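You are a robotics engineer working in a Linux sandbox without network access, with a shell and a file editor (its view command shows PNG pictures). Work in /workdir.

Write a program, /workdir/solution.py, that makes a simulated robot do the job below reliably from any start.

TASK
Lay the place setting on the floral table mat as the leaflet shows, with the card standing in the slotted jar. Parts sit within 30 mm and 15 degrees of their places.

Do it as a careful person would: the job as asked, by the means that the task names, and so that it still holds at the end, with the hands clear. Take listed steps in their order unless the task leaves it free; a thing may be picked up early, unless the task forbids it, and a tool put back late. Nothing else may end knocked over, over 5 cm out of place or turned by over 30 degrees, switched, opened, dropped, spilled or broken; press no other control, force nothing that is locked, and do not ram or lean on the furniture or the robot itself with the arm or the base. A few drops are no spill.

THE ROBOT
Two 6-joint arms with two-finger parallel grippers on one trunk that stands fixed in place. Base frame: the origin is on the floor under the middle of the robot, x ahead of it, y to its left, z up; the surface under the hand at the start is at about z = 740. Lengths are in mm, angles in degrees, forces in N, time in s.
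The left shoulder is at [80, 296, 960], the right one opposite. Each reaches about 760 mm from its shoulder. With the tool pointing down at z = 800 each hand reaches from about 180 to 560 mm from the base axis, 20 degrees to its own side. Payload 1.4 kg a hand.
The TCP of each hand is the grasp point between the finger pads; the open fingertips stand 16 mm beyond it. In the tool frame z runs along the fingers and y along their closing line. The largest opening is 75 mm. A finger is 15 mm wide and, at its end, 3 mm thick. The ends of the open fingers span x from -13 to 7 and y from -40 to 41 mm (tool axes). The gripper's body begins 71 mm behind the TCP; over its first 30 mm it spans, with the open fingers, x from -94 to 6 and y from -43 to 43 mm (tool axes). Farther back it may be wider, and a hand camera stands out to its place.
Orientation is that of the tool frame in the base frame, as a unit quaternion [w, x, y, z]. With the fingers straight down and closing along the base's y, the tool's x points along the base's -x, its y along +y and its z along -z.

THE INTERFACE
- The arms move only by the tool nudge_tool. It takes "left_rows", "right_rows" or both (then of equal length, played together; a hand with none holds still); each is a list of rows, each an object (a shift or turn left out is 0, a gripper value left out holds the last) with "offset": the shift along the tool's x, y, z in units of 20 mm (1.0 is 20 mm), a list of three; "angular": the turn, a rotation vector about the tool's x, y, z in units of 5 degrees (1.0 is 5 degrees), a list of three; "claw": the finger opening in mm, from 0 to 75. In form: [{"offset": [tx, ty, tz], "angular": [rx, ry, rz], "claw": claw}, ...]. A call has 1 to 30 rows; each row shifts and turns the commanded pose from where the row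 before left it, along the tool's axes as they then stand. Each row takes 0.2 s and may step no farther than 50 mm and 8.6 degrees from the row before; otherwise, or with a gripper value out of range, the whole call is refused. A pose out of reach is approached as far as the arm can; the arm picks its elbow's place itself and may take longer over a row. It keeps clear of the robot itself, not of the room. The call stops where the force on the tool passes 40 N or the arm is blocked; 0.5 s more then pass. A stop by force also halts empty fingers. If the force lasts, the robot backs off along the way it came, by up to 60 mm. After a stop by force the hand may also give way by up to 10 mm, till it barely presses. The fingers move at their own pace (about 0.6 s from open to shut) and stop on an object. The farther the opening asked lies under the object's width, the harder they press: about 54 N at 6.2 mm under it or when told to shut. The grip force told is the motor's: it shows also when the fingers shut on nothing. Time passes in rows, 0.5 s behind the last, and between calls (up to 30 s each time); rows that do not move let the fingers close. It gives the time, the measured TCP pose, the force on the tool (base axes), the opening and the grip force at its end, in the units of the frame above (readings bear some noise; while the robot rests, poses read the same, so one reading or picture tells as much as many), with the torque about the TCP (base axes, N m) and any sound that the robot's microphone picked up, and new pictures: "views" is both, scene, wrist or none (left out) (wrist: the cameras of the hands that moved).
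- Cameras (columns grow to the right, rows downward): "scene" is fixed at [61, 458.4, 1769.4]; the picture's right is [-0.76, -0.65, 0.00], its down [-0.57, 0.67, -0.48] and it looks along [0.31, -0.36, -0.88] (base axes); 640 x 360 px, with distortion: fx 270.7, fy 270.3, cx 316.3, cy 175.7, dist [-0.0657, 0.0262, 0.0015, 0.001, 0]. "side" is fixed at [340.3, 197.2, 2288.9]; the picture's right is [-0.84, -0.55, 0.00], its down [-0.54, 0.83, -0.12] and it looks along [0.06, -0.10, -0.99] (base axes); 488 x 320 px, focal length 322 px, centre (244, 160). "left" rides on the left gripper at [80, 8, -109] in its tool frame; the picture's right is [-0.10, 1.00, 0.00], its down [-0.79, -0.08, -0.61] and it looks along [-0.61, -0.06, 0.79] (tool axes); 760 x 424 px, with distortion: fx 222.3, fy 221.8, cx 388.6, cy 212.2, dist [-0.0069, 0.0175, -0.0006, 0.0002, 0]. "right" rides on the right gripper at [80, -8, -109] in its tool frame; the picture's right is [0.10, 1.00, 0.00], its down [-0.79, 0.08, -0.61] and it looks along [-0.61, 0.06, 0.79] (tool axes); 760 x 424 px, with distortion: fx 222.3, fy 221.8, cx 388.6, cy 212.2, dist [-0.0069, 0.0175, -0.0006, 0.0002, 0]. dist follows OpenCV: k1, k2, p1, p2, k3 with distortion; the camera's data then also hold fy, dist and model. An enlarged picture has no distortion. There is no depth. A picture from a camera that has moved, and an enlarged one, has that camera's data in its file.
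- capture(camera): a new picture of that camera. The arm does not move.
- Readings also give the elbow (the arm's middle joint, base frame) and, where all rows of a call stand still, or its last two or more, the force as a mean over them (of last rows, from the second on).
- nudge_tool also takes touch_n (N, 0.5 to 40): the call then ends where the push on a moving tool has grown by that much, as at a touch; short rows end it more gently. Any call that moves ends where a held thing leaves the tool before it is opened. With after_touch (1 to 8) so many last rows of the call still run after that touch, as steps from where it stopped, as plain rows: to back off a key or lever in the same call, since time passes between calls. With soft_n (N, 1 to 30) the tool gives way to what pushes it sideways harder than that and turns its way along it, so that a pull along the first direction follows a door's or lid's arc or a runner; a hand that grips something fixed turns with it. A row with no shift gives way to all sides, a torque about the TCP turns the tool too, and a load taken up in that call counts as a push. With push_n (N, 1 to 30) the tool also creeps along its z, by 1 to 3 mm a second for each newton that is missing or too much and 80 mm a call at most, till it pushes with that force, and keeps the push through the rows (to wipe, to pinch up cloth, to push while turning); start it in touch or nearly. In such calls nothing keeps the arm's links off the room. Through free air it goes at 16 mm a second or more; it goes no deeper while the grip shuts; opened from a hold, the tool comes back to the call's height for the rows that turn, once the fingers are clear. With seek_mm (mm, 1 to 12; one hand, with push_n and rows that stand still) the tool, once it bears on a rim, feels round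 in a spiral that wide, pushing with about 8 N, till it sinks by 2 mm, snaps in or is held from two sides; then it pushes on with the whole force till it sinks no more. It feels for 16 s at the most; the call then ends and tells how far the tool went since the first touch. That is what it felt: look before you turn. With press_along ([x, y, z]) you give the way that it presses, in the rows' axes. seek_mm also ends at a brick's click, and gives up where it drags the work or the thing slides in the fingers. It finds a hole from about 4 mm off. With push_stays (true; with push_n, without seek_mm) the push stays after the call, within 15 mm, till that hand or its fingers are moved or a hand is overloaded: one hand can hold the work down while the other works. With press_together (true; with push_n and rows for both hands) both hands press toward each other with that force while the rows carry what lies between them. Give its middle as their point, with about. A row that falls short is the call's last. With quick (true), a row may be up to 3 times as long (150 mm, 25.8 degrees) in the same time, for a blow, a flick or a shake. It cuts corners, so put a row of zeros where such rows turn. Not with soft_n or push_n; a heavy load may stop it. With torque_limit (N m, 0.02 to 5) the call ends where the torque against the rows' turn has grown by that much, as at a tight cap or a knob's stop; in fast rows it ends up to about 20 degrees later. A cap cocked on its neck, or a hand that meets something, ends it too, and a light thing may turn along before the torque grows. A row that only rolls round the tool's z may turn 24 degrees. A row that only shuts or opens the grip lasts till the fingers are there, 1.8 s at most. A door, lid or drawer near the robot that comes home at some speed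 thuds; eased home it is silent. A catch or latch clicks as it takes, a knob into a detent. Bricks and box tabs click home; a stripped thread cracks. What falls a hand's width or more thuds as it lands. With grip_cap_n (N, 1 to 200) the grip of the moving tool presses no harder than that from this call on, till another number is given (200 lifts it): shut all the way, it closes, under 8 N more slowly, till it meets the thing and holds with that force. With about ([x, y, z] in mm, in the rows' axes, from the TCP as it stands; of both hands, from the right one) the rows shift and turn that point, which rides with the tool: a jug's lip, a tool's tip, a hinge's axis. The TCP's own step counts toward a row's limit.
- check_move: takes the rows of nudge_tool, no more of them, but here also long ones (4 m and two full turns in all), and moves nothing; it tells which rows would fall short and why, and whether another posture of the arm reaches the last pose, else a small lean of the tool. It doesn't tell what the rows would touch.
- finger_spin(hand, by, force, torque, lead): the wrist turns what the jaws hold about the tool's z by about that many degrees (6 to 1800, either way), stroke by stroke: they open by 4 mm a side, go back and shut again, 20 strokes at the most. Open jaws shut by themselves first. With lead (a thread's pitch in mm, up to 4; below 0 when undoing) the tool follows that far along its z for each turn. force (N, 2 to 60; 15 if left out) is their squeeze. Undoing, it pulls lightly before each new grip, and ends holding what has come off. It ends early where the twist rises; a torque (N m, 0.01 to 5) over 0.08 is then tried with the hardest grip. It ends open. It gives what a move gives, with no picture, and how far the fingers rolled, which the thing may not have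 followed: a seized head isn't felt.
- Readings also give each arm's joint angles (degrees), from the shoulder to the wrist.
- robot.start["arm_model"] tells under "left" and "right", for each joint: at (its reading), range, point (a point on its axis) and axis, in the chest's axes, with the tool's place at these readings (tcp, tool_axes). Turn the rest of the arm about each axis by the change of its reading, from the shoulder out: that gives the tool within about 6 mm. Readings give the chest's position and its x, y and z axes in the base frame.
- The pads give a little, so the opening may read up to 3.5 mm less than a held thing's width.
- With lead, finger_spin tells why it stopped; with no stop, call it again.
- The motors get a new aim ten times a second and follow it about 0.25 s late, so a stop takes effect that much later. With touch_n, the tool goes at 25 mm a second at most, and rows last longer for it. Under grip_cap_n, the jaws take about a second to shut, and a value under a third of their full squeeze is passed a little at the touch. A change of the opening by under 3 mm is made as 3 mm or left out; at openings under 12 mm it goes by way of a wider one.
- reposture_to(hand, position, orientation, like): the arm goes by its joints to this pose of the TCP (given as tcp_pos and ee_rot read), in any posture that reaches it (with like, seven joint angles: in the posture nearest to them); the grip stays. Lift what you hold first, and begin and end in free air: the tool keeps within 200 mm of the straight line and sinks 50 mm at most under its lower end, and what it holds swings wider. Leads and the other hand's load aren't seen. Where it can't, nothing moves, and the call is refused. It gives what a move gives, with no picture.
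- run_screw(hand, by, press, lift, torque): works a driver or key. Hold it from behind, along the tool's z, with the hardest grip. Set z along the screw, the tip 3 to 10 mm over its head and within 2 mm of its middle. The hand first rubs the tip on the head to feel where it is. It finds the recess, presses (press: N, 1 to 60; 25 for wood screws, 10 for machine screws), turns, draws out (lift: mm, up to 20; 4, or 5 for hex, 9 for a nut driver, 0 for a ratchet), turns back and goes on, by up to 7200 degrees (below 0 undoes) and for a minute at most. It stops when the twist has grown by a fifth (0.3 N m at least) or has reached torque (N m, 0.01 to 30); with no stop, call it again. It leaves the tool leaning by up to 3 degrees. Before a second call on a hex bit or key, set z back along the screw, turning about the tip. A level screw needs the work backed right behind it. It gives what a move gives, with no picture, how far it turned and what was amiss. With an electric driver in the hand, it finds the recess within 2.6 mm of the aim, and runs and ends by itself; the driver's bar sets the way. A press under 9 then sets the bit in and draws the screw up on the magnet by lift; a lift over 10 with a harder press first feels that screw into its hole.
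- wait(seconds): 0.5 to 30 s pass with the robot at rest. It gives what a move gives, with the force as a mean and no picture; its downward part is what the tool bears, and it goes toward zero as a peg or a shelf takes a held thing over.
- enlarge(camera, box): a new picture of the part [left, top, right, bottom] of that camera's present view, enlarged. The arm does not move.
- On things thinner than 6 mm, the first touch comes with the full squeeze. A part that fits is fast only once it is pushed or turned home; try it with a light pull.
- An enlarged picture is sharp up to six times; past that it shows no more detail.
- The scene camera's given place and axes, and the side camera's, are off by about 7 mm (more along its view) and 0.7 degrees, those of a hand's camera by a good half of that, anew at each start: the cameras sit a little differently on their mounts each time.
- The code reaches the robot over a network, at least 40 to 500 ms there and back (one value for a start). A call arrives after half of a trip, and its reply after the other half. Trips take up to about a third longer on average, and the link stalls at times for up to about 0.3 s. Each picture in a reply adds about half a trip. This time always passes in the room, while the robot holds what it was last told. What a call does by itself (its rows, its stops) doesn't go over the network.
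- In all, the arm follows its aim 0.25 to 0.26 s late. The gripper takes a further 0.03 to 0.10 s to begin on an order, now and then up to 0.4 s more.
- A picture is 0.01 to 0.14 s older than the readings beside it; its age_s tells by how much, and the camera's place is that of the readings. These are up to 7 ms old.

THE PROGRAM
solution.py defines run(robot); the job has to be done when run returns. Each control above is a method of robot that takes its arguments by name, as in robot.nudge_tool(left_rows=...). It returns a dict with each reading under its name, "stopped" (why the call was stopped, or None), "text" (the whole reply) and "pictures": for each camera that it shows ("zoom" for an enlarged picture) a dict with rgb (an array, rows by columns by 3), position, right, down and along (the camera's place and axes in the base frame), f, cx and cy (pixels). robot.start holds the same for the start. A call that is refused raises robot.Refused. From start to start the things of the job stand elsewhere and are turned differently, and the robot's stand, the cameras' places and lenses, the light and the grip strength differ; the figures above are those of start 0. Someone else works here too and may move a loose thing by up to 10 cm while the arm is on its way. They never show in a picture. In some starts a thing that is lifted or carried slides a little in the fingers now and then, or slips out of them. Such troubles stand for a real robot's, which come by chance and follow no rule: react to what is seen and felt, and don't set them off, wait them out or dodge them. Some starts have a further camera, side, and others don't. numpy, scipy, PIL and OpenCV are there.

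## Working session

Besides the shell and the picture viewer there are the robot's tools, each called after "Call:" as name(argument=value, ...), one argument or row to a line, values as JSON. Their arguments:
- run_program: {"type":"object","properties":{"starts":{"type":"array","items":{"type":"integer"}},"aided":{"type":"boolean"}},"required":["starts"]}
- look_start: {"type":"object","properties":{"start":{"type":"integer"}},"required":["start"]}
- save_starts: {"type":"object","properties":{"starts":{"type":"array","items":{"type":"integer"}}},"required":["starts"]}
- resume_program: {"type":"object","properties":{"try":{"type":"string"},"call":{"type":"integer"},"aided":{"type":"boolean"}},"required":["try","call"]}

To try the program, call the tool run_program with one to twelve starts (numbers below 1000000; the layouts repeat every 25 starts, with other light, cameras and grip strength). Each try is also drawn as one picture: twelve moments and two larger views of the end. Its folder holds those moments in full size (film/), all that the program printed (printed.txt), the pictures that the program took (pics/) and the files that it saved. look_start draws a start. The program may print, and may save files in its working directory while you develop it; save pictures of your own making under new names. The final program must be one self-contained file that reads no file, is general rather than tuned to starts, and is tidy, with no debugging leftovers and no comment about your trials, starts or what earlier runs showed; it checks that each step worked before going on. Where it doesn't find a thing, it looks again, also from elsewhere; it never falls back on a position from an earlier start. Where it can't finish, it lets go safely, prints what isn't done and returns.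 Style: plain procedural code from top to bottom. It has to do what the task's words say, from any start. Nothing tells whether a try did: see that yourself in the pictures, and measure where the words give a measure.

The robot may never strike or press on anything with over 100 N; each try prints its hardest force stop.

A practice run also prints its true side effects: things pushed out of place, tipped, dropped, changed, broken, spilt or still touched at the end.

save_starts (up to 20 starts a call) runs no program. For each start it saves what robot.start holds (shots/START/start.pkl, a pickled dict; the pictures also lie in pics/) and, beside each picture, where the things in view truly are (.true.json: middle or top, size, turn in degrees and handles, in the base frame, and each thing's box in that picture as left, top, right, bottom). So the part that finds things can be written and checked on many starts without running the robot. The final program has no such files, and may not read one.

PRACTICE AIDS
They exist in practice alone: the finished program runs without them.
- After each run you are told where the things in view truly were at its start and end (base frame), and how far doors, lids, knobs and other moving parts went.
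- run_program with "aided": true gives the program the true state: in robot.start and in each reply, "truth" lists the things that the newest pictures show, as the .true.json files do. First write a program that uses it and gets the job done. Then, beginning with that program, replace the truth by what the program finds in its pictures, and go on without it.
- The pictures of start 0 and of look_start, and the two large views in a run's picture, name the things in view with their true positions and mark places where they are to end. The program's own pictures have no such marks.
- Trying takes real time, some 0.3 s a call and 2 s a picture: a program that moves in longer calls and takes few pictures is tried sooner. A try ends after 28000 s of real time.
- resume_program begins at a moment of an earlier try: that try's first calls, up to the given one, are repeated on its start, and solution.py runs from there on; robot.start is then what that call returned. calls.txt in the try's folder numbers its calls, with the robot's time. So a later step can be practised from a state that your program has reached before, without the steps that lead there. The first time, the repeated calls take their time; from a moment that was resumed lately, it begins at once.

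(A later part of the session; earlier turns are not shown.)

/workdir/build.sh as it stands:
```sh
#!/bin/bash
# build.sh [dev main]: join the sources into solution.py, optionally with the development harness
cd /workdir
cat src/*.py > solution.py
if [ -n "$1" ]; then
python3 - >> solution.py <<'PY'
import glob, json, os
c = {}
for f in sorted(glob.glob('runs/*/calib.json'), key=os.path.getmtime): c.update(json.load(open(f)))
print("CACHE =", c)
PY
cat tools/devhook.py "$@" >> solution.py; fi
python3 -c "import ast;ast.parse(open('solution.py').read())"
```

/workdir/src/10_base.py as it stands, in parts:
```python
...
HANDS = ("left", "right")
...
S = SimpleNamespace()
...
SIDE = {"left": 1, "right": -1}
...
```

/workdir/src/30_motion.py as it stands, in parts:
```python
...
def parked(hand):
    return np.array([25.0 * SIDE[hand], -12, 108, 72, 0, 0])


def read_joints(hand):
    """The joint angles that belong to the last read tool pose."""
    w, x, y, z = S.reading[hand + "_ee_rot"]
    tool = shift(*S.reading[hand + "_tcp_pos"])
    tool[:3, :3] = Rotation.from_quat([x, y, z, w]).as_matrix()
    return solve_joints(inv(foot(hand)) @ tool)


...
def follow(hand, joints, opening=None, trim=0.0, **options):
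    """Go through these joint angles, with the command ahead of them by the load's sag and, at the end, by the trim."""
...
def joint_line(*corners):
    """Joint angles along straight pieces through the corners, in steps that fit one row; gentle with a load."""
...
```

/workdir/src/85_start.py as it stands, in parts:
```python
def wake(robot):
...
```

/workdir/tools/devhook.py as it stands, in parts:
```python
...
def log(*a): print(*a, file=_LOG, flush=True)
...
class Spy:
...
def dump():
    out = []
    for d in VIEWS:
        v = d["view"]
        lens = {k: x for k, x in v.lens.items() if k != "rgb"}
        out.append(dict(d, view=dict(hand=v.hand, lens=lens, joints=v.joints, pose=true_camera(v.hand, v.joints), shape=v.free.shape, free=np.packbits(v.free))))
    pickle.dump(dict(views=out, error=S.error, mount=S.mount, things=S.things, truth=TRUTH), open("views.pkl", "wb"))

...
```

```bash
cd /workdir && grep -v "capture" runs/012_start5/log.txt | awk '/PLAN spoon/{p=1} p||/PEEK|expected|goal|PLAN|width/' | cut -c1-170 | awk '/^#/ && !/n1 / && !/stop|reach/ && !/ n[4-9] / {next} {print}'
```

```text
PLAN big plate   r c  16 last q[ 46  73  69 -22 -55  68]->[ -8  44 135  -7 -70  11] mis0 at[  42. -116.   15.]
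width 4.1
   PEEK lifted big plate ([327.0, 355.0, 799.0], 'yaw', -96.0, 'tilt', 0, [789.0, 810.0])
   expected [329.2 352.5 791.5  -0.3  -0.   -6.3]
   PEEK above big plate ([357.0, -47.0, 784.0], 'yaw', -122.0, 'tilt', 2, [769.0, 799.0])
   expected [347.3 -49.3 773.7  -2.4   0.3 -30.6] trim [-0.  -0.   0.2 -1.8 -0.7  0.7]
   PEEK down big plate ([356.0, -48.0, 757.0], 'yaw', -121.0, 'tilt', 1, [743.0, 771.0])
   PEEK open big plate ([356.0, -48.0, 755.0], 'yaw', -121.0, 'tilt', 0, [745.0, 766.0])
   PEEK away big plate ([356.0, -48.0, 755.0], 'yaw', -122.0, 'tilt', 0, [745.0, 765.0])
   goal [346. -50. 745.   0.   0. -30.]
PLAN small plate l c   4 last q[-61  73  65 -21  32 -74]->[-18  45 124 -20  58 -34] mis0 at[47. 81. 14.]
width 3.4
   PEEK lifted small plate ([259.0, -416.0, 781.0], 'yaw', -63.0, 'tilt', 1, [769.0, 794.0])
   expected [ 261.  -411.1  765.4    2.5   -3.5   25.6]
   PEEK above small plate ([350.0, -54.0, 790.0], 'yaw', -55.0, 'tilt', 3, [772.0, 807.0])
   expected [344.7 -50.  778.8   3.8  -0.8  29.9] trim [-0.1 -1.4  0.3  0.8 -0.9  2.3]
   PEEK down small plate ([354.0, -54.0, 762.0], 'yaw', -55.0, 'tilt', 3, [746.0, 779.0])
   PEEK open small plate ([353.0, -54.0, 760.0], 'yaw', -54.0, 'tilt', 0, [748.0, 771.0])
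   PEEK away small plate ([352.0, -53.0, 759.0], 'yaw', -53.0, 'tilt', 0, [749.0, 769.0])
   goal [346. -50. 749.   0.   0.  30.]
PLAN bowl        r c   2 last q[-21  30 113  20 -11  65]->[ 23  18 127  20 -15  50] mis0 at[ 31. -54.  58.]
width 4.8
   PEEK lifted bowl ([515.0, -363.0, 799.0], 'yaw', 152.0, 'tilt', 3, [761.0, 836.0])
   expected [ 515.2 -355.1  764.8    0.2   -0.2 -109.2]
   PEEK above bowl ([352.0, -55.0, 811.0], 'yaw', -149.0, 'tilt', 3, [773.0, 850.0])
   expected [346.2 -49.4 777.3   0.4   0.2 -49.9] trim [ 0.  -0.3  0.3  0.2  0.3  0.1]
   PEEK down bowl ([351.0, -56.0, 788.0], 'yaw', -149.0, 'tilt', 3, [750.0, 826.0])
   PEEK open bowl ([350.0, -55.0, 786.0], 'yaw', -149.0, 'tilt', 0, [753.0, 820.0])
   PEEK away bowl ([350.0, -55.0, 786.0], 'yaw', -149.0, 'tilt', 0, [753.0, 820.0])
   goal [346. -50. 753.   0.   0. -50.]
PLAN spoon       l c  50 via [442. 297. -90.] q[  4  64  61  29  -3 -76]->[  2  28 133  -5  -8 -87] mis0 at[ 8. -6. 20.]
#79 t115 r n10 [ 252.8 -390.1 1003.2] miss [ 2.7  1.2 -4.6] q [-25. -12. 109.  71.  -0.  -0.] F [1.2, -0.9, -0.1] op 25.9 0.1   ['stops so far: 1']
#80 t118 l n13 [622.  300.3 788.9] miss [ -3.    1.4 -10.9] q [  4.  57.  68.  31.  -2. -77.] F [1.1, 0.9, 0.5] op 32.4 0.0   ['stops so far: 1']
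#81 t119 l n2 [623.2 299.5 790. ] miss [-1.8  0.6 -9.8] q [  4.  57.  68.  30.  -3. -76.] F [0.8, 0.1, -0.4] op 32.4 0.1   ['stops so far: 1']
#82 t120 l n2 [624.8 298.7 799.2] miss [-0.2 -0.2 -0.6] q [  4.  55.  70.  29.  -3. -77.] F [2.1, 0.3, -0.1] op 32.4 0.0   ['stops so far: 1']
come True
#84 t122 l n6 [645.5 300.4 765.2] miss [ 1.3 -3.1  5.9] q [  4.  63.  62.  28.  -3. -77.] F [-2.1, 0.0, 0.9] op 32.4 0.1   ['stops so far: 1']
#85 t123 l n1 [649.9 301.1 769.9] miss [ 5.7 -2.3 10.5] q [  4.  63.  61.  28.  -3. -77.] F [1.0, 0.1, 0.3] op 0.0 38.6   ['stops so far: 1']
#86 t125 l n6 [643.9 302.4 774.2] miss [ -0.2  -1.  -10.1] q [  4.  64.  58.  33.  -2. -76.] F [4.2, -0.9, -2.0] op 0.0 38.3   ['stops so far: 1']
#87 t126 l n2 [641.8 301.4 775.1] miss [-2.3 -2.  -9.2] q [  4.  63.  60.  32.  -2. -76.] F [5.7, 0.2, -1.6] op 0.0 37.9   ['stops so far: 1']
#88 t127 l n2 [643.4 303.5 782.1] miss [-0.7  0.1 -2.3] q [  4.  62.  60.  32.  -3. -76.] F [-2.9, -0.7, -0.2] op 0.0 38.1   ['stops so far: 1']
width 0.0
   PEEK lifted spoon ([664.0, 314.0, 746.0], 'yaw', 173.0, 'tilt', 0, [740.0, 753.0])
   expected [654.1 314.1 762.1  -0.4   0.1 -99.7]
#91 t133 l n24 [435.7 288.7 781.4] miss [-0.6 -0.4 -3.4] q [  2.  24. 131.   2.  -7. -87.] F [-0.2, -0.7, 0.6] op 0.0 37.8   ['stops so far: 1']
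#92 t134 l n2 [434.4 289.  780.1] miss [-2.  -0.  -4.8] q [  2.  24. 131.   1.  -7. -88.] F [2.0, 0.4, -1.1] op 0.0 37.8   ['stops so far: 1']
#93 t135 l n2 [436.4 288.5 783.6] miss [ 0.1 -0.6 -1.2] q [  2.  23. 132.   1.  -8. -88.] F [-1.0, 0.7, 0.7] op 0.0 38.5   ['stops so far: 1']
   PEEK above spoon ([664.0, 314.0, 746.0], 'yaw', 173.0, 'tilt', 0, [740.0, 753.0])
   expected [446.  299.5 763.7  -0.    0.  -89.8] trim [-0.5 -1.5  1.1 -1.4 -1.2  0.3]
#96 t137 l n7 [437.5 288.2 762.2] miss [ 1.2 -0.9  2.3] q [  2.  28. 133.  -5.  -8. -88.] F [-0.1, -0.8, 0.4] op 0.0 37.9   ['stops so far: 1']
#97 t138 l n4 [434.7 287.4 757.2] miss [-1.7 -1.6 -2.7] q [  2.  29. 132.  -3.  -8. -88.] F [-1.3, -0.1, 3.0] op 0.0 38.1   ['stops so far: 1']
   PEEK down spoon ([664.0, 314.0, 746.0], 'yaw', 173.0, 'tilt', 0, [740.0, 753.0])
#99 t140 l n1 [448.3 287.8 764.2] miss [12.  -1.2  4.3] q [  2.  28. 132.  -7.  -7. -88.] F [-0.7, -1.0, 3.3] op 31.9 0.1   ['stops so far: 1']
   PEEK open spoon ([664.0, 314.0, 746.0], 'yaw', 173.0, 'tilt', 0, [740.0, 753.0])
#101 t142 l n8 [416.5 279.5 793. ] miss [-1.7 -1.8 -7.3] q [  1.  19. 135.   4.  -8. -89.] F [2.4, -0.8, -2.1] op 31.9 0.0   ['stops so far: 1']
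   PEEK away spoon ([664.0, 314.0, 746.0], 'yaw', 173.0, 'tilt', 0, [740.0, 753.0])
   goal [446. 300. 740.  -0.  -0. -90.]
PLAN spoon       l c  50 via [442. 297. -90.] q[  4  66  57  31  -4 -79]->[  2  28 133  -5  -8 -87] mis0 at[ 8. -6. 20.]
#104 t150 l n8 [634.5 295.5 789.6] miss [ -0.2  -2.  -10.2] q [  3.  59.  63.  33.  -4. -80.] F [5.5, 0.7, -1.0] op 31.9 0.1   ['stops so far: 1']
#105 t151 l n2 [631.8 297.5 788.2] miss [ -2.9  -0.  -11.6] q [  3.  59.  64.  33.  -4. -80.] F [0.7, 0.1, -0.7] op 31.9 0.1   ['stops so far: 1']
#106 t152 l n2 [634.  298.1 797.4] miss [-0.6  0.6 -2.4] q [  3.  58.  65.  32.  -4. -79.] F [-0.1, -0.5, -1.1] op 31.9 0.1   ['stops so far: 1']
#107 t153 l n2 [634.4 298.1 802. ] miss [-0.2  0.6  2.2] q [  3.  57.  66.  31.  -4. -79.] F [1.7, -0.5, 0.4] op 31.9 0.0   ['stops so far: 1']
come True
#109 t155 l n6 [654.5 301.6 768.4] miss [ 1.  -1.4  9.1] q [  4.  65.  58.  31.  -4. -79.] F [-0.9, -0.6, -0.1] op 31.9 0.0   ['stops so far: 1']
#110 t156 l n1 [655.8 301.9 768.5] miss [ 2.3 -1.1  9.2] q [  4.  65.  57.  31.  -4. -79.] F [-1.0, 0.6, 0.9] op 0.0 41.1   ['stops so far: 1']
#111 t158 l n6 [652.9 302.8 773.7] miss [ -0.6  -0.3 -10.6] q [  4.  66.  54.  35.  -4. -80.] F [2.9, -0.3, -0.4] op 0.0 40.6   ['stops so far: 1']
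#112 t159 l n2 [651.7 302.4 774.8] miss [-1.8 -0.6 -9.5] q [  4.  65.  54.  36.  -4. -80.] F [1.7, 0.4, -0.6] op 0.0 40.4   ['stops so far: 1']
#113 t160 l n2 [652.2 303.  782.1] miss [-1.3 -0.1 -2.3] q [  4.  64.  56.  34.  -4. -79.] F [3.2, 0.8, -0.1] op 0.0 40.6   ['stops so far: 1']
width 0.0
   PEEK lifted spoon ([672.0, 313.0, 746.0], 'yaw', 176.0, 'tilt', 0, [740.0, 753.0])
   expected [662.6 314.  762.2  -0.1   0.1 -96.8]
#116 t166 l n25 [436.6 287.7 780.6] miss [ 0.3 -1.3 -4.2] q [  2.  24. 131.   2.  -7. -87.] F [-0.3, 1.4, -0.4] op 0.0 40.6   ['stops so far: 1']
#117 t167 l n2 [433.6 288.6 779.6] miss [-2.8 -0.4 -5.2] q [  2.  24. 132.   1.  -8. -87.] F [2.0, -0.8, -2.1] op 0.0 40.8   ['stops so far: 1']
#118 t168 l n2 [434.8 288.8 782. ] miss [-1.5 -0.3 -2.8] q [  2.  23. 132.   1.  -8. -88.] F [-0.2, 0.2, -0.6] op 0.0 40.6   ['stops so far: 1']
#119 t169 l n2 [436.2 288.9 784.7] miss [-0.1 -0.2 -0.1] q [  2.  23. 132.   1.  -8. -87.] F [0.2, 0.1, -0.3] op 0.0 40.4   ['stops so far: 1']
   PEEK above spoon ([672.0, 313.0, 746.0], 'yaw', 176.0, 'tilt', 0, [740.0, 753.0])
   expected [445.8 299.9 764.8   0.1  -0.  -89.9] trim [-0.2 -2.   1.  -1.1 -0.9  0.6]
#122 t171 l n7 [439.5 289.8 765. ] miss [3.2 0.7 5.1] q [  2.  27. 133.  -5.  -8. -87.] F [-0.3, -0.1, 0.9] op 0.0 40.7   ['stops so far: 1']
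#123 t173 l n4 [435.6 287.7 757.2] miss [-0.7 -1.3 -2.7] q [  2.  29. 132.  -3.  -8. -88.] F [0.0, 0.1, 3.5] op 0.0 40.6   ['stops so far: 1']
   PEEK down spoon ([672.0, 313.0, 746.0], 'yaw', 176.0, 'tilt', 0, [740.0, 753.0])
#125 t174 l n1 [449.1 288.4 764.2] miss [12.8 -0.6  4.3] q [  2.  29. 132.  -6.  -8. -88.] F [-0.7, 0.1, 3.8] op 31.9 0.1   ['stops so far: 1']
   PEEK open spoon ([672.0, 313.0, 746.0], 'yaw', 176.0, 'tilt', 0, [740.0, 753.0])
#127 t176 l n8 [418.1 281.  791.5] miss [-0.1 -0.3 -8.8] q [  1.  19. 134.   4.  -8. -89.] F [0.5, -0.3, -0.4] op 31.9 0.0   ['stops so far: 1']
   PEEK away spoon ([672.0, 313.0, 746.0], 'yaw', 176.0, 'tilt', 0, [740.0, 753.0])
   goal [446. 300. 740.  -0.  -0. -90.]
NO PLAN spoon
PLAN fork        l c   6 last q[ 7 54 75 52  1 98]->[-29  35 113  32   2 -27] mis0 at[ 5.  0. 16.]
#130 t184 l n25 [513.9 388.5 809.7] miss [-0.4 -1.8 -9.3] q [ 7. 51. 70. 60.  2. 97.] F [-0.2, 0.8, -0.1] op 31.9 0.0   ['stops so far: 1']
#131 t185 l n2 [513.  389.8 810.8] miss [-1.3 -0.5 -8.2] q [ 7. 51. 70. 60.  2. 98.] F [0.9, 0.2, -0.1] op 31.9 0.0   ['stops so far: 1']
#132 t186 l n2 [513.3 390.4 817.7] miss [-1.   0.1 -1.2] q [ 7. 50. 71. 59.  2. 98.] F [4.8, 1.1, -0.8] op 31.9 0.1   ['stops so far: 1']
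#133 t187 l n2 [513.2 390.5 818. ] miss [-1.1  0.2 -0.9] q [ 7. 49. 71. 59.  2. 98.] F [0.2, 0.3, -1.0] op 31.9 0.0   ['stops so far: 1']
come True
#135 t189 l n6 [516.6 390.7 779.9] miss [2.3 0.4 5.9] q [ 7. 53. 74. 52.  1. 98.] F [-0.8, -0.3, -0.6] op 31.9 0.1   ['stops so far: 1']
#136 t190 l n1 [515.9 390.5 779.1] miss [1.6 0.2 5.2] q [ 7. 53. 74. 52.  1. 98.] F [0.6, -0.1, 1.7] op 11.3 52.7   ['stops so far: 1']
#137 t191 l n6 [512.7 389.4 786.6] miss [ -1.6  -0.9 -12.4] q [ 7. 53. 72. 57.  2. 97.] F [0.0, -0.3, -0.9] op 11.3 52.8   ['stops so far: 1']
#138 t192 l n2 [513.  389.3 792.7] miss [-1.3 -0.9 -6.2] q [ 7. 52. 72. 57.  2. 97.] F [3.2, -0.5, -0.3] op 11.3 53.2   ['stops so far: 1']
#139 t193 l n2 [513.7 389.6 797.9] miss [-0.6 -0.7 -1.1] q [ 7. 51. 73. 56.  1. 98.] F [2.1, 1.0, -0.4] op 11.3 53.1   ['stops so far: 1']
width 11.3
   PEEK lifted fork ([518.0, 398.0, 783.0], 'yaw', 180.0, 'tilt', 1, [776.0, 790.0])
   expected [517.  398.3 781.4  -0.3   0.  -90.1]
#142 t200 l n30 [319.2 124.8 798.4] miss [ 0.5 -2.3 12. ] q [-28.  31. 110.  41.   3. -27.] F [-0.1, 0.7, -0.8] op 11.3 52.7   ['stops so far: 1']
#143 t201 l n1 [318.9 125.4 785.8] miss [ 0.2 -1.7 -0.7] q [-28.  32. 111.  38.   4. -27.] F [0.3, 0.3, 0.8] op 11.3 52.6   ['stops so far: 1']
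#144 t202 l n2 [317.4 126.7 782.7] miss [-1.3 -0.4 -3.8] q [-28.  32. 112.  37.   2. -27.] F [0.6, -0.5, -0.5] op 11.3 53.5   ['stops so far: 1']
#145 t203 l n2 [318.  127.  785.4] miss [-0.6 -0.1 -1.1] q [-28.  31. 112.  37.   2. -28.] F [1.1, -0.9, -0.7] op 11.3 52.7   ['stops so far: 1']
   PEEK above fork ([318.0, 131.0, 772.0], 'yaw', -90.0, 'tilt', 1, [764.0, 779.0])
   expected [317.3 129.9 768.9  -0.1   0.1   0.1] trim [-0.4 -1.8  1.5 -1.2 -1.5 -0.3]
#148 t206 l n7 [319.6 125.8 765.3] miss [ 1.  -1.3  3.8] q [-28.  34. 114.  32.   2. -28.] F [-0.1, -0.5, -0.2] op 11.3 53.0   ['stops so far: 1']
#149 t207 l n4 [320.  125.7 764.9] miss [ 1.3 -1.4  3.4] q [-28.  35. 112.  34.   3. -28.] F [-0.7, 0.8, 2.9] op 11.3 53.4   ['stops so far: 1']
   PEEK down fork ([320.0, 129.0, 751.0], 'yaw', -89.0, 'tilt', 0, [745.0, 758.0])
#151 t208 l n1 [319.4 125.7 763. ] miss [ 0.8 -1.4  1.4] q [-28.  36. 112.  34.   3. -28.] F [-0.8, 0.4, 0.3] op 32.4 0.1   ['stops so far: 1']
   PEEK open fork ([320.0, 129.0, 751.0], 'yaw', -89.0, 'tilt', 0, [745.0, 758.0])
#153 t210 l n8 [318.4 127.9 800.8] miss [-0.2  0.8 -5.7] q [-28.  30. 110.  42.   3. -27.] F [0.0, -0.2, -0.4] op 32.4 0.0   ['stops so far: 1']
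   PEEK away fork ([320.0, 129.0, 751.0], 'yaw', -89.0, 'tilt', 0, [745.0, 758.0])
   goal [318. 130. 745.   0.   0.  -0.]
PLAN glass       r c  10 last q[-20  64  55  10 -18 -10]->[ -2  27 118   3 -45 -46] mis0 at[ 0.  0. 78.]
#156 t214 l n11 [ 260.2  390.1 1003.6] miss [ 6.1  0.1 -5. ] q [ 25.  -9. 107.  72.   0.  -1.] F [-0.1, -1.4, -1.0] op 32.4 0.1   ['stops so far: 1']
#157 t217 r n13 [ 649.2 -482.7  843.6] miss [-1.8 -0.3 -3.2] q [-22.  53.  70.   7. -20. -11.] F [-3.3, 1.1, -0.6] op 74.9 0.0   ['stops so far: 1']
#158 t218 r n2 [ 652.5 -481.7  847.8] miss [1.5 0.8 1. ] q [-21.  53.  69.   7. -20. -11.] F [-1.7, 0.5, 0.5] op 74.9 0.1   ['stops so far: 1']
#159 t219 r n2 [ 652.8 -482.1  848.3] miss [1.9 0.4 1.4] q [-21.  53.  69.   7. -19. -11.] F [-0.3, 0.2, -0.8] op 74.9 0.2   ['stops so far: 1']
#160 t220 r n2 [ 651.5 -482.3  846.6] miss [ 0.5  0.2 -0.3] q [-21.  53.  69.   7. -19. -11.] F [0.5, -0.3, 0.1] op 74.9 0.1   ['stops so far: 1']
come True
#162 t222 r n6 [ 686.1 -481.5  818.8] miss [ 0.7 -0.2  0.8] q [-20.  64.  55.  10. -19. -10.] F [-5.5, 2.4, 1.6] op 74.9 0.0   ['stops so far: 1']
#163 t224 r n1 [ 686.9 -481.5  818.9] miss [ 1.4 -0.2  0.9] q [-20.  64.  55.  10. -18. -10.] F [-0.9, 0.4, 0.3] op 59.5 52.3   ['stops so far: 1']
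#164 t225 r n4 [ 687.2 -480.8  818.8] miss [2.2 0.5 1.8] q [-20.  64.  54.  10. -18. -10.] F [-3.4, 0.7, -0.1] op 59.5 53.2   ['stops so far: 1']
#165 t227 r n6 [ 686.9 -479.2  833.6] miss [ 1.6  2.1 -9.3] q [-20.  63.  52.  14. -19. -10.] F [-1.1, -0.3, -1.8] op 59.5 53.4   ['stops so far: 1']
#166 t228 r n2 [ 687.2 -480.7  843.2] miss [1.8 0.7 0.3] q [-20.  62.  52.  14. -18. -10.] F [1.1, 0.3, -3.2] op 59.5 53.2   ['stops so far: 1']
width 59.5
   PEEK lifted glass ([692.0, -476.0, 814.0], 'yaw', 62.0, 'tilt', 0, [763.0, 864.0])
   expected [ 693.9 -476.5  765.2   -0.3    0.1  152. ]
#169 t234 r n24 [ 482.  -222.4  848. ] miss [1.7 1.2 0.1] q [ -2.  24. 115.   8. -45. -45.] F [0.5, -1.0, -1.7] op 59.5 53.0   ['stops so far: 1']
#170 t235 r n2 [ 481.3 -222.8  847.7] miss [ 0.9  0.8 -0.2] q [ -2.  24. 116.   8. -45. -46.] F [0.1, 0.3, -1.3] op 59.5 52.8   ['stops so far: 1']
   PEEK above glass ([486.0, -222.0, 819.0], 'yaw', 120.0, 'tilt', 1, [768.0, 869.0])
   expected [ 486.9 -218.9  769.7    0.1    0.3 -149.9] trim [-0.2 -0.2  0.3  0.  -0.1 -0.2]
#173 t237 r n7 [ 481.4 -223.1  823.8] miss [1.1 0.6 0.9] q [ -2.  27. 118.   2. -45. -46.] F [0.3, -0.1, -1.7] op 59.5 53.0   ['stops so far: 1']
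#174 t238 r n4 [ 481.1 -221.4  823.7] miss [0.6 1.9 0.3] q [ -2.  27. 118.   3. -45. -45.] F [-1.6, -0.3, 3.5] op 59.5 53.1   ['stops so far: 1']
   PEEK down glass ([487.0, -222.0, 795.0], 'yaw', 120.0, 'tilt', 0, [745.0, 845.0])
#176 t239 r n1 [ 481.3 -221.9  822.1] miss [ 0.8  1.5 -1.3] q [ -2.  28. 118.   2. -45. -46.] F [-0.8, 0.6, 0.2] op 74.6 0.0   ['stops so far: 1']
   PEEK open glass ([487.0, -222.0, 795.0], 'yaw', 120.0, 'tilt', 0, [745.0, 845.0])
#178 t242 r n8 [ 463.8 -250.9  846.4] miss [ 0.8  2.5 -5.4] q [ -7.  22. 118.  13. -47. -52.] F [2.7, 0.1, 0.2] op 74.6 0.2   ['stops so far: 1']
   PEEK away glass ([487.0, -222.0, 795.0], 'yaw', 120.0, 'tilt', 0, [745.0, 845.0])
   goal [ 486. -220.  745.   -0.   -0. -150.]
PLAN jar         l c   3 last q[-9 57 69 44  4 13]->[-22  54  74  43  -2 -21] mis0 at[ 0.  0. 25.]
#181 t246 r n13 [ 253.1 -391.1 1002.1] miss [ 3.   0.3 -5.8] q [-25. -11. 109.  71.  -0.  -0.] F [-0.7, 0.9, -1.7] op 74.6 0.0   ['stops so far: 1']
#182 t249 l n12 [513.4 226.5 800.6] miss [-2.4 -1.7 -8.2] q [-8. 53. 68. 51.  5. 13.] F [4.6, -1.3, -0.2] op 70.3 0.0   ['stops so far: 1']
#183 t250 l n2 [515.2 227.2 800.7] miss [-0.6 -1.  -8.1] q [-8. 53. 68. 50.  4. 13.] F [0.4, -1.8, -0.6] op 70.3 0.1   ['stops so far: 1']
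#184 t251 l n2 [515.8 228.5 809.2] miss [0.  0.4 0.4] q [-8. 51. 70. 49.  4. 14.] F [-0.8, 0.0, -0.4] op 70.3 0.0   ['stops so far: 1']
come True
#186 t253 l n6 [523.9 226.3 769.6] miss [0.9 1.  5.1] q [-8. 56. 69. 44.  4. 13.] F [-0.5, -0.1, 0.0] op 70.3 0.1   ['stops so far: 1']
#187 t254 l n1 [523.8 226.4 769.4] miss [0.8 1.1 4.9] q [-8. 56. 69. 44.  4. 14.] F [-0.4, -0.2, 0.1] op 45.6 53.1   ['stops so far: 1']
#188 t256 l n6 [522.6 225.5 779.3] miss [ -0.4   0.2 -10.2] q [-8. 57. 66. 48.  4. 13.] F [-0.8, 0.3, -1.4] op 45.6 52.9   ['stops so far: 1']
#189 t257 l n2 [520.9 226.6 783. ] miss [-2.2  1.3 -6.5] q [-8. 56. 67. 48.  4. 13.] F [4.9, -1.7, -2.2] op 45.6 52.9   ['stops so far: 1']
#190 t258 l n2 [522.  225.1 787.9] miss [-1.1 -0.2 -1.6] q [-9. 55. 67. 48.  4. 13.] F [-2.3, 0.0, -0.8] op 45.6 52.5   ['stops so far: 1']
width 45.6
   PEEK lifted jar ([526.0, 230.0, 780.0], 'yaw', -110.0, 'tilt', 1, [758.0, 802.0])
   expected [525.7 228.8 762.9  -0.2   0.4 -21. ]
#193 t260 l n7 [480.1 116.7 785.6] miss [-1.6  0.2 -9.4] q [-21.  54.  70.  48.  -0. -20.] F [1.7, -0.5, -1.4] op 45.6 53.0   ['stops so far: 1']
#194 t261 l n2 [481.  115.9 791.2] miss [-0.6 -0.7 -3.8] q [-22.  52.  71.  47.  -2. -21.] F [-0.2, 0.5, -1.9] op 45.6 53.7   ['stops so far: 1']
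#195 t262 l n2 [481.6 116.8 794.8] miss [-0.1  0.3 -0.2] q [-22.  52.  72.  47.  -2. -21.] F [1.3, -1.1, -0.4] op 45.6 53.1   ['stops so far: 1']
   PEEK above jar ([486.0, 121.0, 787.0], 'yaw', -89.0, 'tilt', 1, [765.0, 809.0])
   expected [485.8 120.5 769.8   0.2   0.1   0.3] trim [-0.4 -2.4  1.8 -1.2 -1.6  0. ]
#198 t265 l n7 [483.8 116.  777. ] miss [ 2.1 -0.6  7. ] q [-22.  53.  74.  43.  -2. -21.] F [1.7, -0.1, -1.9] op 45.6 52.5   ['stops so far: 1']
#199 t266 l n4 [483.5 116.6 773.7] miss [1.8 0.2 3.6] q [-21.  54.  72.  45.  -1. -21.] F [-1.5, 0.9, 3.3] op 45.6 53.1   ['stops so far: 1']
   PEEK down jar ([488.0, 120.0, 767.0], 'yaw', -89.0, 'tilt', 1, [745.0, 789.0])
#201 t267 l n1 [483.9 116.5 772.7] miss [2.2 0.1 2.6] q [-21.  54.  72.  44.  -1. -21.] F [-1.5, 0.0, 0.5] op 70.6 0.0   ['stops so far: 1']
   PEEK open jar ([488.0, 120.0, 766.0], 'yaw', -89.0, 'tilt', 0, [745.0, 788.0])
#203 t269 l n8 [473.5 120.1 802.2] miss [ -0.3   3.6 -12.1] q [-21.  51.  72.  50.  -1. -21.] F [-2.5, 0.3, -0.5] op 70.6 0.1   ['stops so far: 1']
   PEEK away jar ([488.0, 120.0, 766.0], 'yaw', -89.0, 'tilt', 0, [745.0, 788.0])
   goal [486. 120. 745.   0.   0.  -0.]
PLAN card        l c   7 last q[   3   68   51   54   31 -103]->[ -7  45  89  42  32 -97] mis0 at[ 0.  0. 52.]
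#206 t275 l n17 [597.6 226.8 830.2] miss [ 0.3  1.1 -7.3] q [   6.   67.   46.   63.   31. -100.] F [5.1, -0.2, -0.3] op 26.4 0.2   ['stops so far: 1']
#207 t276 l n2 [595.  225.5 826.3] miss [ -2.2  -0.2 -11.1] q [   6.   66.   49.   61.   31. -100.] F [2.5, 0.4, 0.2] op 26.4 0.0   ['stops so far: 1']
#208 t277 l n2 [596.6 227.1 834.8] miss [-0.7  1.3 -2.6] q [   6.   64.   51.   60.   31. -100.] F [-4.4, -1.5, 0.9] op 26.4 0.0   ['stops so far: 1']
#209 t278 l n2 [598.2 225.7 838.1] miss [ 0.9 -0.   0.6] q [   6.   64.   50.   60.   31. -100.] F [-0.6, 0.4, -0.2] op 26.4 0.0   ['stops so far: 1']
come True
#211 t280 l n6 [605.1 204.  808.1] miss [2.2 0.  9.6] q [   3.   67.   51.   54.   31. -103.] F [-0.9, -0.1, 0.8] op 26.4 0.1   ['stops so far: 1']
#212 t281 l n1 [606.3 203.5 807.9] miss [ 3.3 -0.5  9.4] q [   3.   67.   51.   53.   31. -103.] F [0.2, -0.4, 0.0] op 0.5 52.0   ['stops so far: 1']
#213 t282 l n6 [603.7 205.3 811.6] miss [  0.7   1.3 -11.8] q [   3.   68.   47.   58.   31. -103.] F [2.9, -0.3, 0.1] op 0.5 52.0   ['stops so far: 1']
#214 t284 l n2 [600.3 203.2 815.5] miss [-2.7 -0.7 -8. ] q [   3.   67.   49.   58.   31. -103.] F [6.6, 0.3, -1.5] op 0.5 52.0   ['stops so far: 1']
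#215 t285 l n2 [600.9 204.4 819.4] miss [-2.1  0.5 -4.1] q [   3.   66.   49.   58.   31. -103.] F [-1.7, 0.2, -1.2] op 0.5 52.1   ['stops so far: 1']
#216 t286 l n2 [603.7 204.  825.1] miss [0.7 0.1 1.6] q [   3.   66.   49.   57.   31. -103.] F [1.1, 0.5, -0.1] op 0.5 51.9   ['stops so far: 1']
width 0.5
   PEEK lifted card ([609.0, 210.0, 792.0], 'yaw', -75.0, 'tilt', 0, [764.0, 820.0])
   expected [608.  208.1 773.1   0.   -0.3  15.1]
#219 t289 l n13 [483.9 118.3 847.9] miss [ 2.3  1.8 -4.1] q [ -7.  44.  85.  48.  32. -98.] F [-2.2, 0.7, 0.2] op 0.5 52.4   ['stops so far: 1']
#220 t290 l n2 [482.1 115.6 846. ] miss [ 0.4 -0.8 -6. ] q [ -7.  44.  87.  46.  32. -98.] F [2.6, -1.1, 0.7] op 0.5 52.2   ['stops so far: 1']
#221 t291 l n2 [480.3 116.8 848.6] miss [-1.4  0.4 -3.4] q [ -7.  43.  87.  46.  32. -97.] F [0.2, 0.9, -0.6] op 0.5 52.4   ['stops so far: 1']
#222 t292 l n2 [480.9 116.3 851.9] miss [-0.8 -0.1 -0.1] q [ -7.  42.  87.  46.  31. -97.] F [0.3, -0.7, -1.3] op 0.5 51.9   ['stops so far: 1']
   PEEK above card ([486.0, 122.0, 819.0], 'yaw', -90.0, 'tilt', 0, [791.0, 847.0])
   expected [485.1 120.  799.9   0.1   0.   -0. ] trim [-0.5 -2.7  1.6 -1.  -1.3  0.2]
#225 t294 l n7 [483.6 115.7 846.9] miss [ 2.  -0.8 19.9] q [ -7.  43.  88.  44.  32. -97.] F [0.8, 1.7, 4.9] op 0.5 52.0   ['stops so far: 1']
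#226 t296 l n4 [486.8 116.  846.7] miss [ 5.1 -0.5 19.8] q [ -6.  44.  86.  45.  35. -97.] F [-2.2, 1.5, 6.3] op 0.5 51.7   ['stops so far: 1']
   PEEK down card ([493.0, 120.0, 816.0], 'yaw', -89.0, 'tilt', 3, [787.0, 846.0])
#228 t297 l n1 [486.9 115.4 849.6] miss [ 5.2 -1.  22.6] q [ -6.  44.  86.  45.  35. -97.] F [0.2, 1.1, 0.9] op 26.4 0.0   ["left hand out of reach, approached as far as 
   PEEK open card ([499.0, 117.0, 815.0], 'yaw', -89.0, 'tilt', 14, [788.0, 842.0])
#230 t299 l n5 [475.9 138.7 833.7] miss [ -5.7  -0.2 -32.2] q [ -5.  43.  90.  44.  32. -95.] F [2.9, -0.4, -0.3] op 26.4 0.1   ['stops so far: 1']
   PEEK away card ([492.0, 117.0, 815.0], 'yaw', -87.0, 'tilt', 1, [788.0, 843.0])
   goal [486. 120. 775.   0.   0.  -0.]
#233 t302 l n11 [250.5 390.3 978.1] miss [ -3.6   0.3 -30.6] q [ 25. -14. 116.  65.  -0.   0.] F [2.1, 0.4, 1.1] op 26.4 0.0   ['stops so far: 1']
```

```bash
cd /workdir && grep -v "capture" runs/012_start5/log.txt | grep "^#" | sed -n '1,52p' | cut -c1-260; grep -n "out of reach" runs/012_start5/log.txt | cut -c100-; tail -5 runs/012_start5/calls.txt | cut -c1-300; python3 - <<'EOF'
import cv2,numpy as np,glob
f=[x for x in sorted(glob.glob('/workdir/runs/012_start5/pics/*.png')) if ('left' in x or 'right' in x)][-4:]
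ims=[cv2.imread(x) for x in f]
cv2.imwrite('/workdir/view/a.png',np.vstack([np.hstack(ims[i:i+2]) for i in (0,2)]))
print(f)
EOF
```

```text
#1 t2 l n5 [ 260.   393.  1010.4] miss [ 1.1 -0.1  0. ] q [ 25. -12. 108.  72.  -0.  -0.] F [1.2, -0.4, 0.8] op 74.9 0.1   
#2 t4 r n6 [ 258.6 -392.3 1010.7] miss [-0.3  0.8  0.3] q [-25. -12. 108.  72.   0.  -0.] F [1.1, -0.4, 1.2] op 74.9 0.2   
#3 t10 r n22 [360.9 205.4 794.9] miss [0.6 1.1 0.9] q [ 44.  68.  75. -22. -57.  65.] F [-2.2, -1.4, 2.0] op 24.0 0.1   
#4 t11 r n2 [360.  204.9 795.8] miss [-0.2  0.6  1.8] q [ 43.  68.  75. -22. -57.  65.] F [0.0, 0.5, 0.7] op 24.0 0.1   
#5 t12 r n2 [360.  204.9 795. ] miss [-0.2  0.5  1. ] q [ 43.  68.  75. -22. -57.  65.] F [0.1, -0.3, 0.4] op 24.0 0.1   
#7 t13 r n4 [354.3 227.8 785.7] miss [ 0.4 -2.1  1.1] q [ 46.  72.  69. -22. -56.  67.] F [-0.9, -2.3, 0.5] op 24.0 0.0   
#8 t14 r n1 [355.  227.6 785.5] miss [ 1.  -2.4  0.8] q [ 46.  72.  69. -21. -56.  67.] F [-1.1, -1.5, 0.7] op 4.1 53.0   
#9 t16 r n4 [355.6 229.9 786.5] miss [1.1 0.4 5. ] q [ 46.  72.  69. -23. -55.  68.] F [1.5, 2.4, -6.9] op 4.1 53.0   
#10 t18 r n6 [355.4 229.3 802.8] miss [ 1.5 -0.6 -6.9] q [ 46.  69.  70. -20. -55.  68.] F [3.0, 2.6, -7.8] op 4.1 53.1   
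#11 t19 r n2 [354.6 229.4 806.8] miss [ 0.8 -0.5 -2.9] q [ 46.  69.  71. -20. -55.  68.] F [0.7, -0.3, -6.5] op 4.1 53.2   
#14 t26 r n30 [ 338.6 -156.4  849.1] miss [19.6 17.4 55.3] q [ -4.  28. 130.  12. -69.  15.] F [-1.5, 1.2, -6.4] op 4.1 53.1   
#15 t28 r n10 [ 317.4 -174.9  793.2] miss [-1.7 -1.  -0.6] q [ -8.  38. 136.  -1. -71.  10.] F [-0.1, -0.3, -4.5] op 4.3 53.2   
#16 t29 r n2 [ 317.6 -174.3  793.1] miss [-1.4 -0.4 -0.7] q [ -8.  38. 136.  -0. -71.  10.] F [0.0, 0.0, -6.4] op 4.3 53.1   
#17 t31 r n2 [ 318.4 -172.9  793.5] miss [-0.6  0.9 -0.4] q [ -8.  38. 137.  -3. -71.  12.] F [-0.8, -0.6, -5.8] op 4.3 53.5   
#18 t32 r n2 [ 319.6 -173.1  793.4] miss [ 0.6  0.8 -0.4] q [ -8.  38. 137.  -4. -71.  13.] F [0.1, 0.1, -6.5] op 4.3 53.1   
#21 t34 r n7 [ 318.9 -173.6  770.2] miss [-0.1  0.3  1.4] q [ -8.  44. 136.  -8. -71.  12.] F [-0.6, 0.2, -5.7] op 4.3 52.1   
#22 t35 r n4 [ 323.5 -174.8  767.6] miss [ 5.  -2.2 -4.8] q [ -8.  44. 135.  -9. -70.  12.] F [1.9, 0.5, -2.7] op 3.8 52.8   
#24 t36 r n1 [ 322.9 -174.3  767.4] miss [ 4.4 -1.7 -5. ] q [ -8.  44. 135.  -9. -70.  12.] F [-0.7, -1.9, -1.2] op 12.0 1.0   
#26 t38 r n5 [ 311.9 -199.   776.8] miss [-2.7  0.4 -2.5] q [-14.  43. 132.  11. -70.  -4.] F [-0.4, -0.2, -1.1] op 12.0 0.0   
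#29 t42 r n12 [ 251.1 -391.3 1004.3] miss [ 1.  -0.  -3.5] q [-25. -12. 109.  71.  -0.  -0.] F [-1.4, 0.9, -1.9] op 12.0 0.0   
#30 t48 l n28 [ 261.6 -302.1  797.9] miss [0.1 0.8 2.4] q [-60.  66.  77. -26.  33. -74.] F [1.4, -3.6, -1.4] op 23.8 0.1   
#31 t49 l n2 [ 262.3 -303.8  796.8] miss [ 0.8 -0.9  1.4] q [-60.  67.  75. -25.  34. -73.] F [-0.5, 1.4, 0.6] op 23.8 0.0   
#32 t50 l n2 [ 262.2 -302.5  795. ] miss [ 0.6  0.4 -0.4] q [-59.  67.  75. -25.  34. -74.] F [-2.8, 3.3, 1.6] op 23.8 0.1   
#34 t52 l n4 [ 260.4 -327.   785.2] miss [1.2 1.2 1.4] q [-61.  73.  65. -21.  33. -74.] F [1.1, -1.0, -0.1] op 23.8 0.2   
#35 t53 l n1 [ 260.9 -326.4  783.2] miss [ 1.7  1.8 -0.5] q [-61.  73.  65. -22.  33. -73.] F [-0.4, 2.2, 1.2] op 3.4 53.1   
#36 t54 l n4 [ 260.7 -326.8  783.9] miss [1.5 0.6 2.4] q [-61.  73.  65. -22.  33. -73.] F [0.6, -2.4, -5.4] op 3.4 53.1   
#37 t56 l n6 [ 260.6 -323.5  788.6] miss [  1.4   4.7 -20.2] q [-61.  71.  67. -19.  31. -73.] F [0.6, -3.8, -6.6] op 3.4 53.0   
#38 t57 l n2 [ 260.4 -323.2  791.2] miss [  1.2   5.  -17.6] q [-61.  70.  67. -18.  31. -73.] F [1.0, -3.5, -8.8] op 3.4 52.7   
#39 t59 l n2 [ 261.5 -321.2  784.8] miss [  2.3   7.  -24. ] q [-61.  70.  67. -18.  30. -71.] F [-1.1, -0.2, -0.8] op 3.4 52.7  stopped in row 2 (left hand): the arm was blocked; the commanded pose is now the measured one ['stops so far: 1', 'stopped in row 2
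#42 t66 l n30 [340.7  39.5 851.2] miss [-0.7  0.  52.2] q [-18.  31. 124.  -3.  59. -36.] F [0.7, -0.4, -4.2] op 3.4 53.1   ['stops so far: 1']
#43 t67 l n4 [342.   38.4 798.6] miss [ 0.6 -1.1 -0.4] q [-18.  41. 124. -16.  59. -36.] F [-0.3, 0.1, -2.2] op 3.4 53.4   ['stops so far: 1']
#44 t68 l n2 [341.   39.6 797.8] miss [-0.3  0.1 -1.3] q [-18.  41. 125. -16.  59. -35.] F [0.9, -0.6, -4.9] op 3.4 53.5   ['stops so far: 1']
#45 t69 l n2 [339.8  39.4 797.4] miss [-1.5 -0.1 -1.7] q [-18.  40. 125. -16.  59. -34.] F [0.0, -0.6, -3.6] op 3.4 52.6   ['stops so far: 1']
#46 t70 l n2 [340.3  39.7 798.9] miss [-1.1  0.2 -0.2] q [-18.  40. 125. -16.  59. -34.] F [0.3, 0.1, -4.1] op 3.4 52.4   ['stops so far: 1']
#49 t73 l n7 [340.4  38.6 777.8] miss [-0.9 -0.9  3.7] q [-18.  45. 125. -21.  59. -34.] F [-1.5, 0.9, -2.7] op 3.4 52.8   ['stops so far: 1']
#50 t74 l n4 [343.1  39.6 771.4] miss [ 1.8  0.5 -3.9] q [-18.  46. 124. -22.  58. -35.] F [-1.7, 0.9, 0.9] op 3.4 52.8   ['stops so far: 1']
#52 t75 l n1 [341.6  38.6 771.4] miss [ 0.3 -0.4 -3.9] q [-18.  46. 124. -21.  58. -35.] F [-0.8, 1.1, -0.7] op 12.5 0.2   ['stops so far: 1']
#54 t77 l n5 [340.4  61.3 783.3] miss [-1.  -2.8 -4.2] q [-15.  43. 124. -12.  61. -29.] F [-0.1, -0.5, -1.5] op 12.2 0.1   ['stops so far: 1']
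#57 t82 l n15 [ 257.5  390.4 1002.5] miss [ 3.4  0.4 -6.1] q [ 25.  -9. 107.  72.   0.  -0.] F [0.4, -1.2, -2.3] op 12.2 0.0   ['stops so far: 1']
#58 t85 r n9 [ 433.1 -372.8  841.3] miss [ 0.1 -0.1 -0.2] q [-22.  22. 113.  27. -11.  63.] F [-0.9, 1.5, 0.2] op 25.9 0.1   ['stops so far: 1']
#60 t87 r n6 [ 445.  -369.   795.3] miss [-0.9  1.3 -3.1] q [-21.  30. 113.  19. -11.  64.] F [-0.1, -0.6, 1.9] op 25.9 0.1   ['stops so far: 1']
#61 t88 r n1 [ 447.8 -368.8  797. ] miss [ 1.9  1.5 -1.5] q [-21.  30. 113.  20. -11.  64.] F [-0.1, -0.3, 1.7] op 4.8 53.2   ['stops so far: 1']
#62 t89 r n4 [ 448.2 -368.9  797.8] miss [ 2.9  1.6 -0.1] q [-21.  30. 113.  19. -12.  65.] F [-1.1, -0.1, -2.3] op 4.8 52.8   ['stops so far: 1']
#63 t91 r n6 [ 445.8 -367.7  817.2] miss [-0.1  2.6 -6.2] q [-21.  28. 111.  24. -12.  64.] F [-0.2, 0.6, -1.5] op 4.8 53.5   ['stops so far: 1']
#64 t92 r n2 [ 447.9 -370.2  822.5] miss [ 2.1  0.1 -0.9] q [-20.  27. 111.  24. -11.  65.] F [2.4, -0.3, -3.6] op 4.8 52.8   ['stops so far: 1']
#67 t98 r n23 [ 321.7 -109.7  836.2] miss [2.1 1.7 0.3] q [ 23.  15. 124.  26. -15.  50.] F [1.5, 1.1, -1.9] op 4.8 53.0   ['stops so far: 1']
#68 t99 r n2 [ 319.9 -111.1  834.8] miss [ 0.4  0.2 -1.1] q [ 23.  15. 125.  25. -15.  50.] F [1.7, 1.3, -2.8] op 4.8 52.9   ['stops so far: 1']
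#71 t101 r n7 [ 318.8 -110.2  811.2] miss [-0.7  1.2  0.3] q [ 24.  18. 127.  19. -15.  50.] F [0.2, -0.8, -1.8] op 4.8 53.4   ['stops so far: 1']
#72 t102 r n4 [ 318.7 -109.9  810.6] miss [-0.9  0.9 -0.8] q [ 24.  18. 127.  19. -15.  50.] F [-0.1, -0.4, 0.6] op 4.8 53.0   ['stops so far: 1']
#74 t103 r n1 [ 318.9 -110.2  810.4] miss [-0.8  0.5 -1. ] q [ 24.  18. 127.  19. -15.  50.] F [-1.2, -0.5, 0.9] op 25.9 0.1   ['stops so far: 1']
#76 t106 r n8 [ 314.2 -123.6  849. ] miss [-0.8  0.1 -4.9] q [ 22.  11. 125.  29. -15.  48.] F [-0.1, 0.6, -0.8] op 25.9 0.1   ['stops so far: 1']
#79 t115 r n10 [ 252.8 -390.1 1003.2] miss [ 2.7  1.2 -4.6] q [-25. -12. 109.  71.  -0.  -0.] F [1.2, -0.9, -0.1] op 25.9 0.1   ['stops so far: 1']
.2, 1.1, 0.9] op 26.4 0.0   ["left hand out of reach, approached as far as the arm can: row 1 (row 1: the arm can't take that pose from this posture; short by 0.0 mm and 3.0 degrees)", 'stops so far: 1']
229 297.4 s capture
230 299.1 s nudge_tool
231 299.1 s capture
232 299.2 s capture
233 302.2 s nudge_tool
['/workdir/runs/012_start5/pics/238_left.png', '/workdir/runs/012_start5/pics/246_left.png', '/workdir/runs/012_start5/pics/253_left.png', '/workdir/runs/012_start5/pics/261_left.png']
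```

View /workdir/view/a.png

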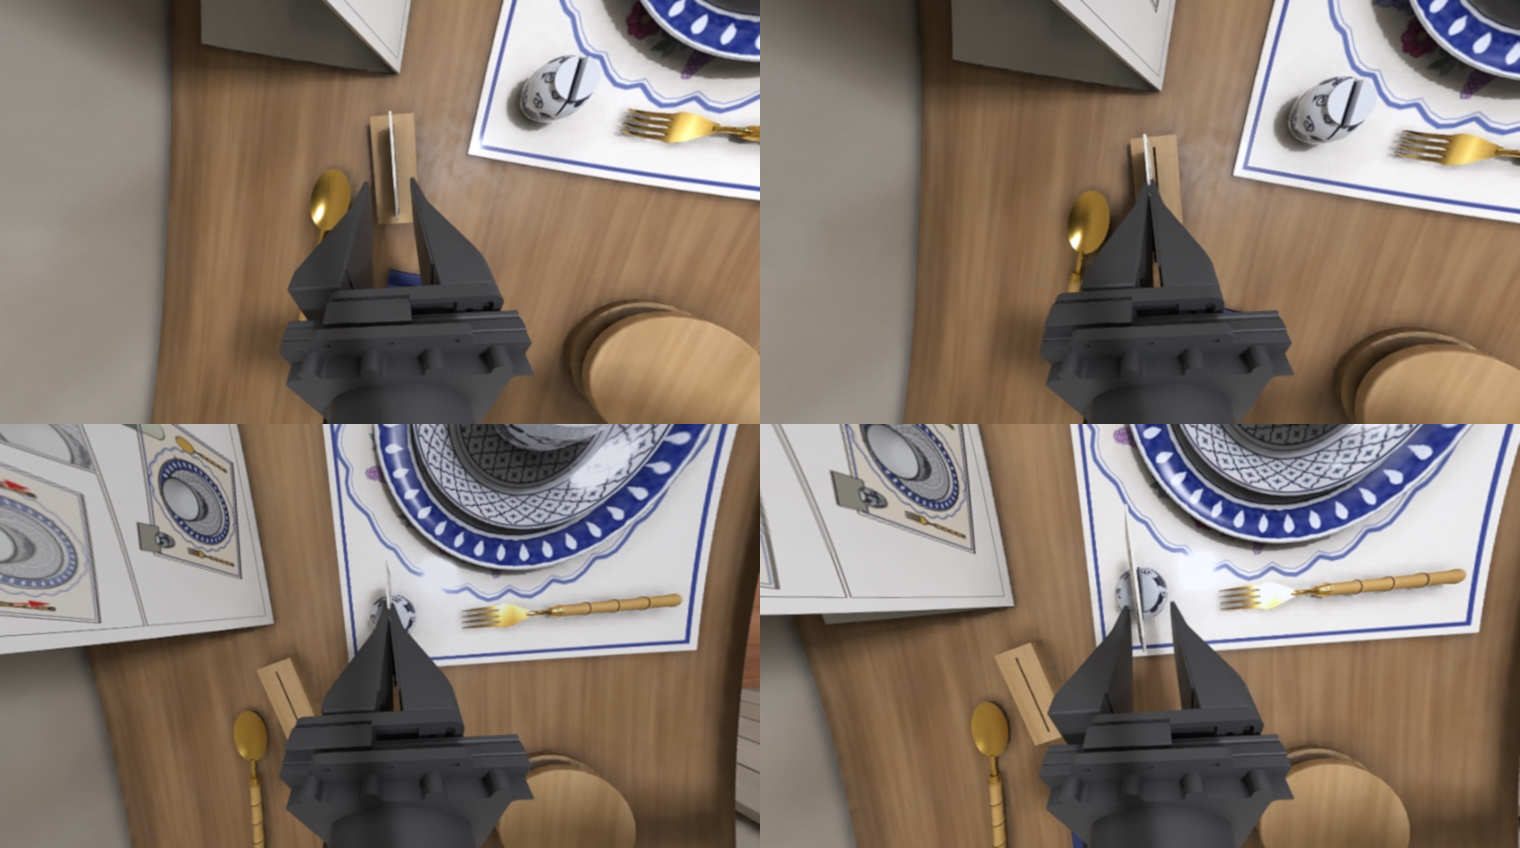

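```bash
cd /workdir && cat > tools/main_fric.py <<'EOF'
@guarded
def run(robot):
    wake(Spy(robot)); S.things.pop("unseen"); rec = []
    def go(hand, q, tag):
        prev = S.aim[hand]
        follow(hand, joint_line(S.aim[hand], q)); r = read_joints(hand)
        rec.append(dict(hand=hand, tag=tag, prev=prev, cmd=S.command[hand], read=r, F=S.reading[hand + "_force"], ja=S.reading[hand + "_joint angles"]))
    for hand in HANDS:
        m = np.array([SIDE[hand], 1, 1, 1, SIDE[hand], SIDE[hand]])
        for q in ([-61, 58, 65, -10, 33, -74], [5, 50, 55, 50, 5, 90], [-15, 15, 115, 40, 0, 0]):
            q = np.array(q, float) * m
            go(hand, q, "arrive")
            for d in (-4, 0, -4, -3.5, -3, -2.5, -2, -1.5, -1, -0.5, 0, -0.5, -1, -1.5, -2, -2.5):
                go(hand, q + d * np.array([1, 1, 1, 2, 2, 2]), d)
        go(hand, parked(hand), "park")
    hand = "left"
    r = S.robot.reposture_to(hand=hand, position=S.reading["left_tcp_pos"], orientation=S.reading["left_ee_rot"]); log(S.reading["clock"], r["text"])
    pickle.dump(rec, open("fric.pkl", "wb"))
EOF
./build.sh tools/main_fric.py
```

```text
(no output)
```

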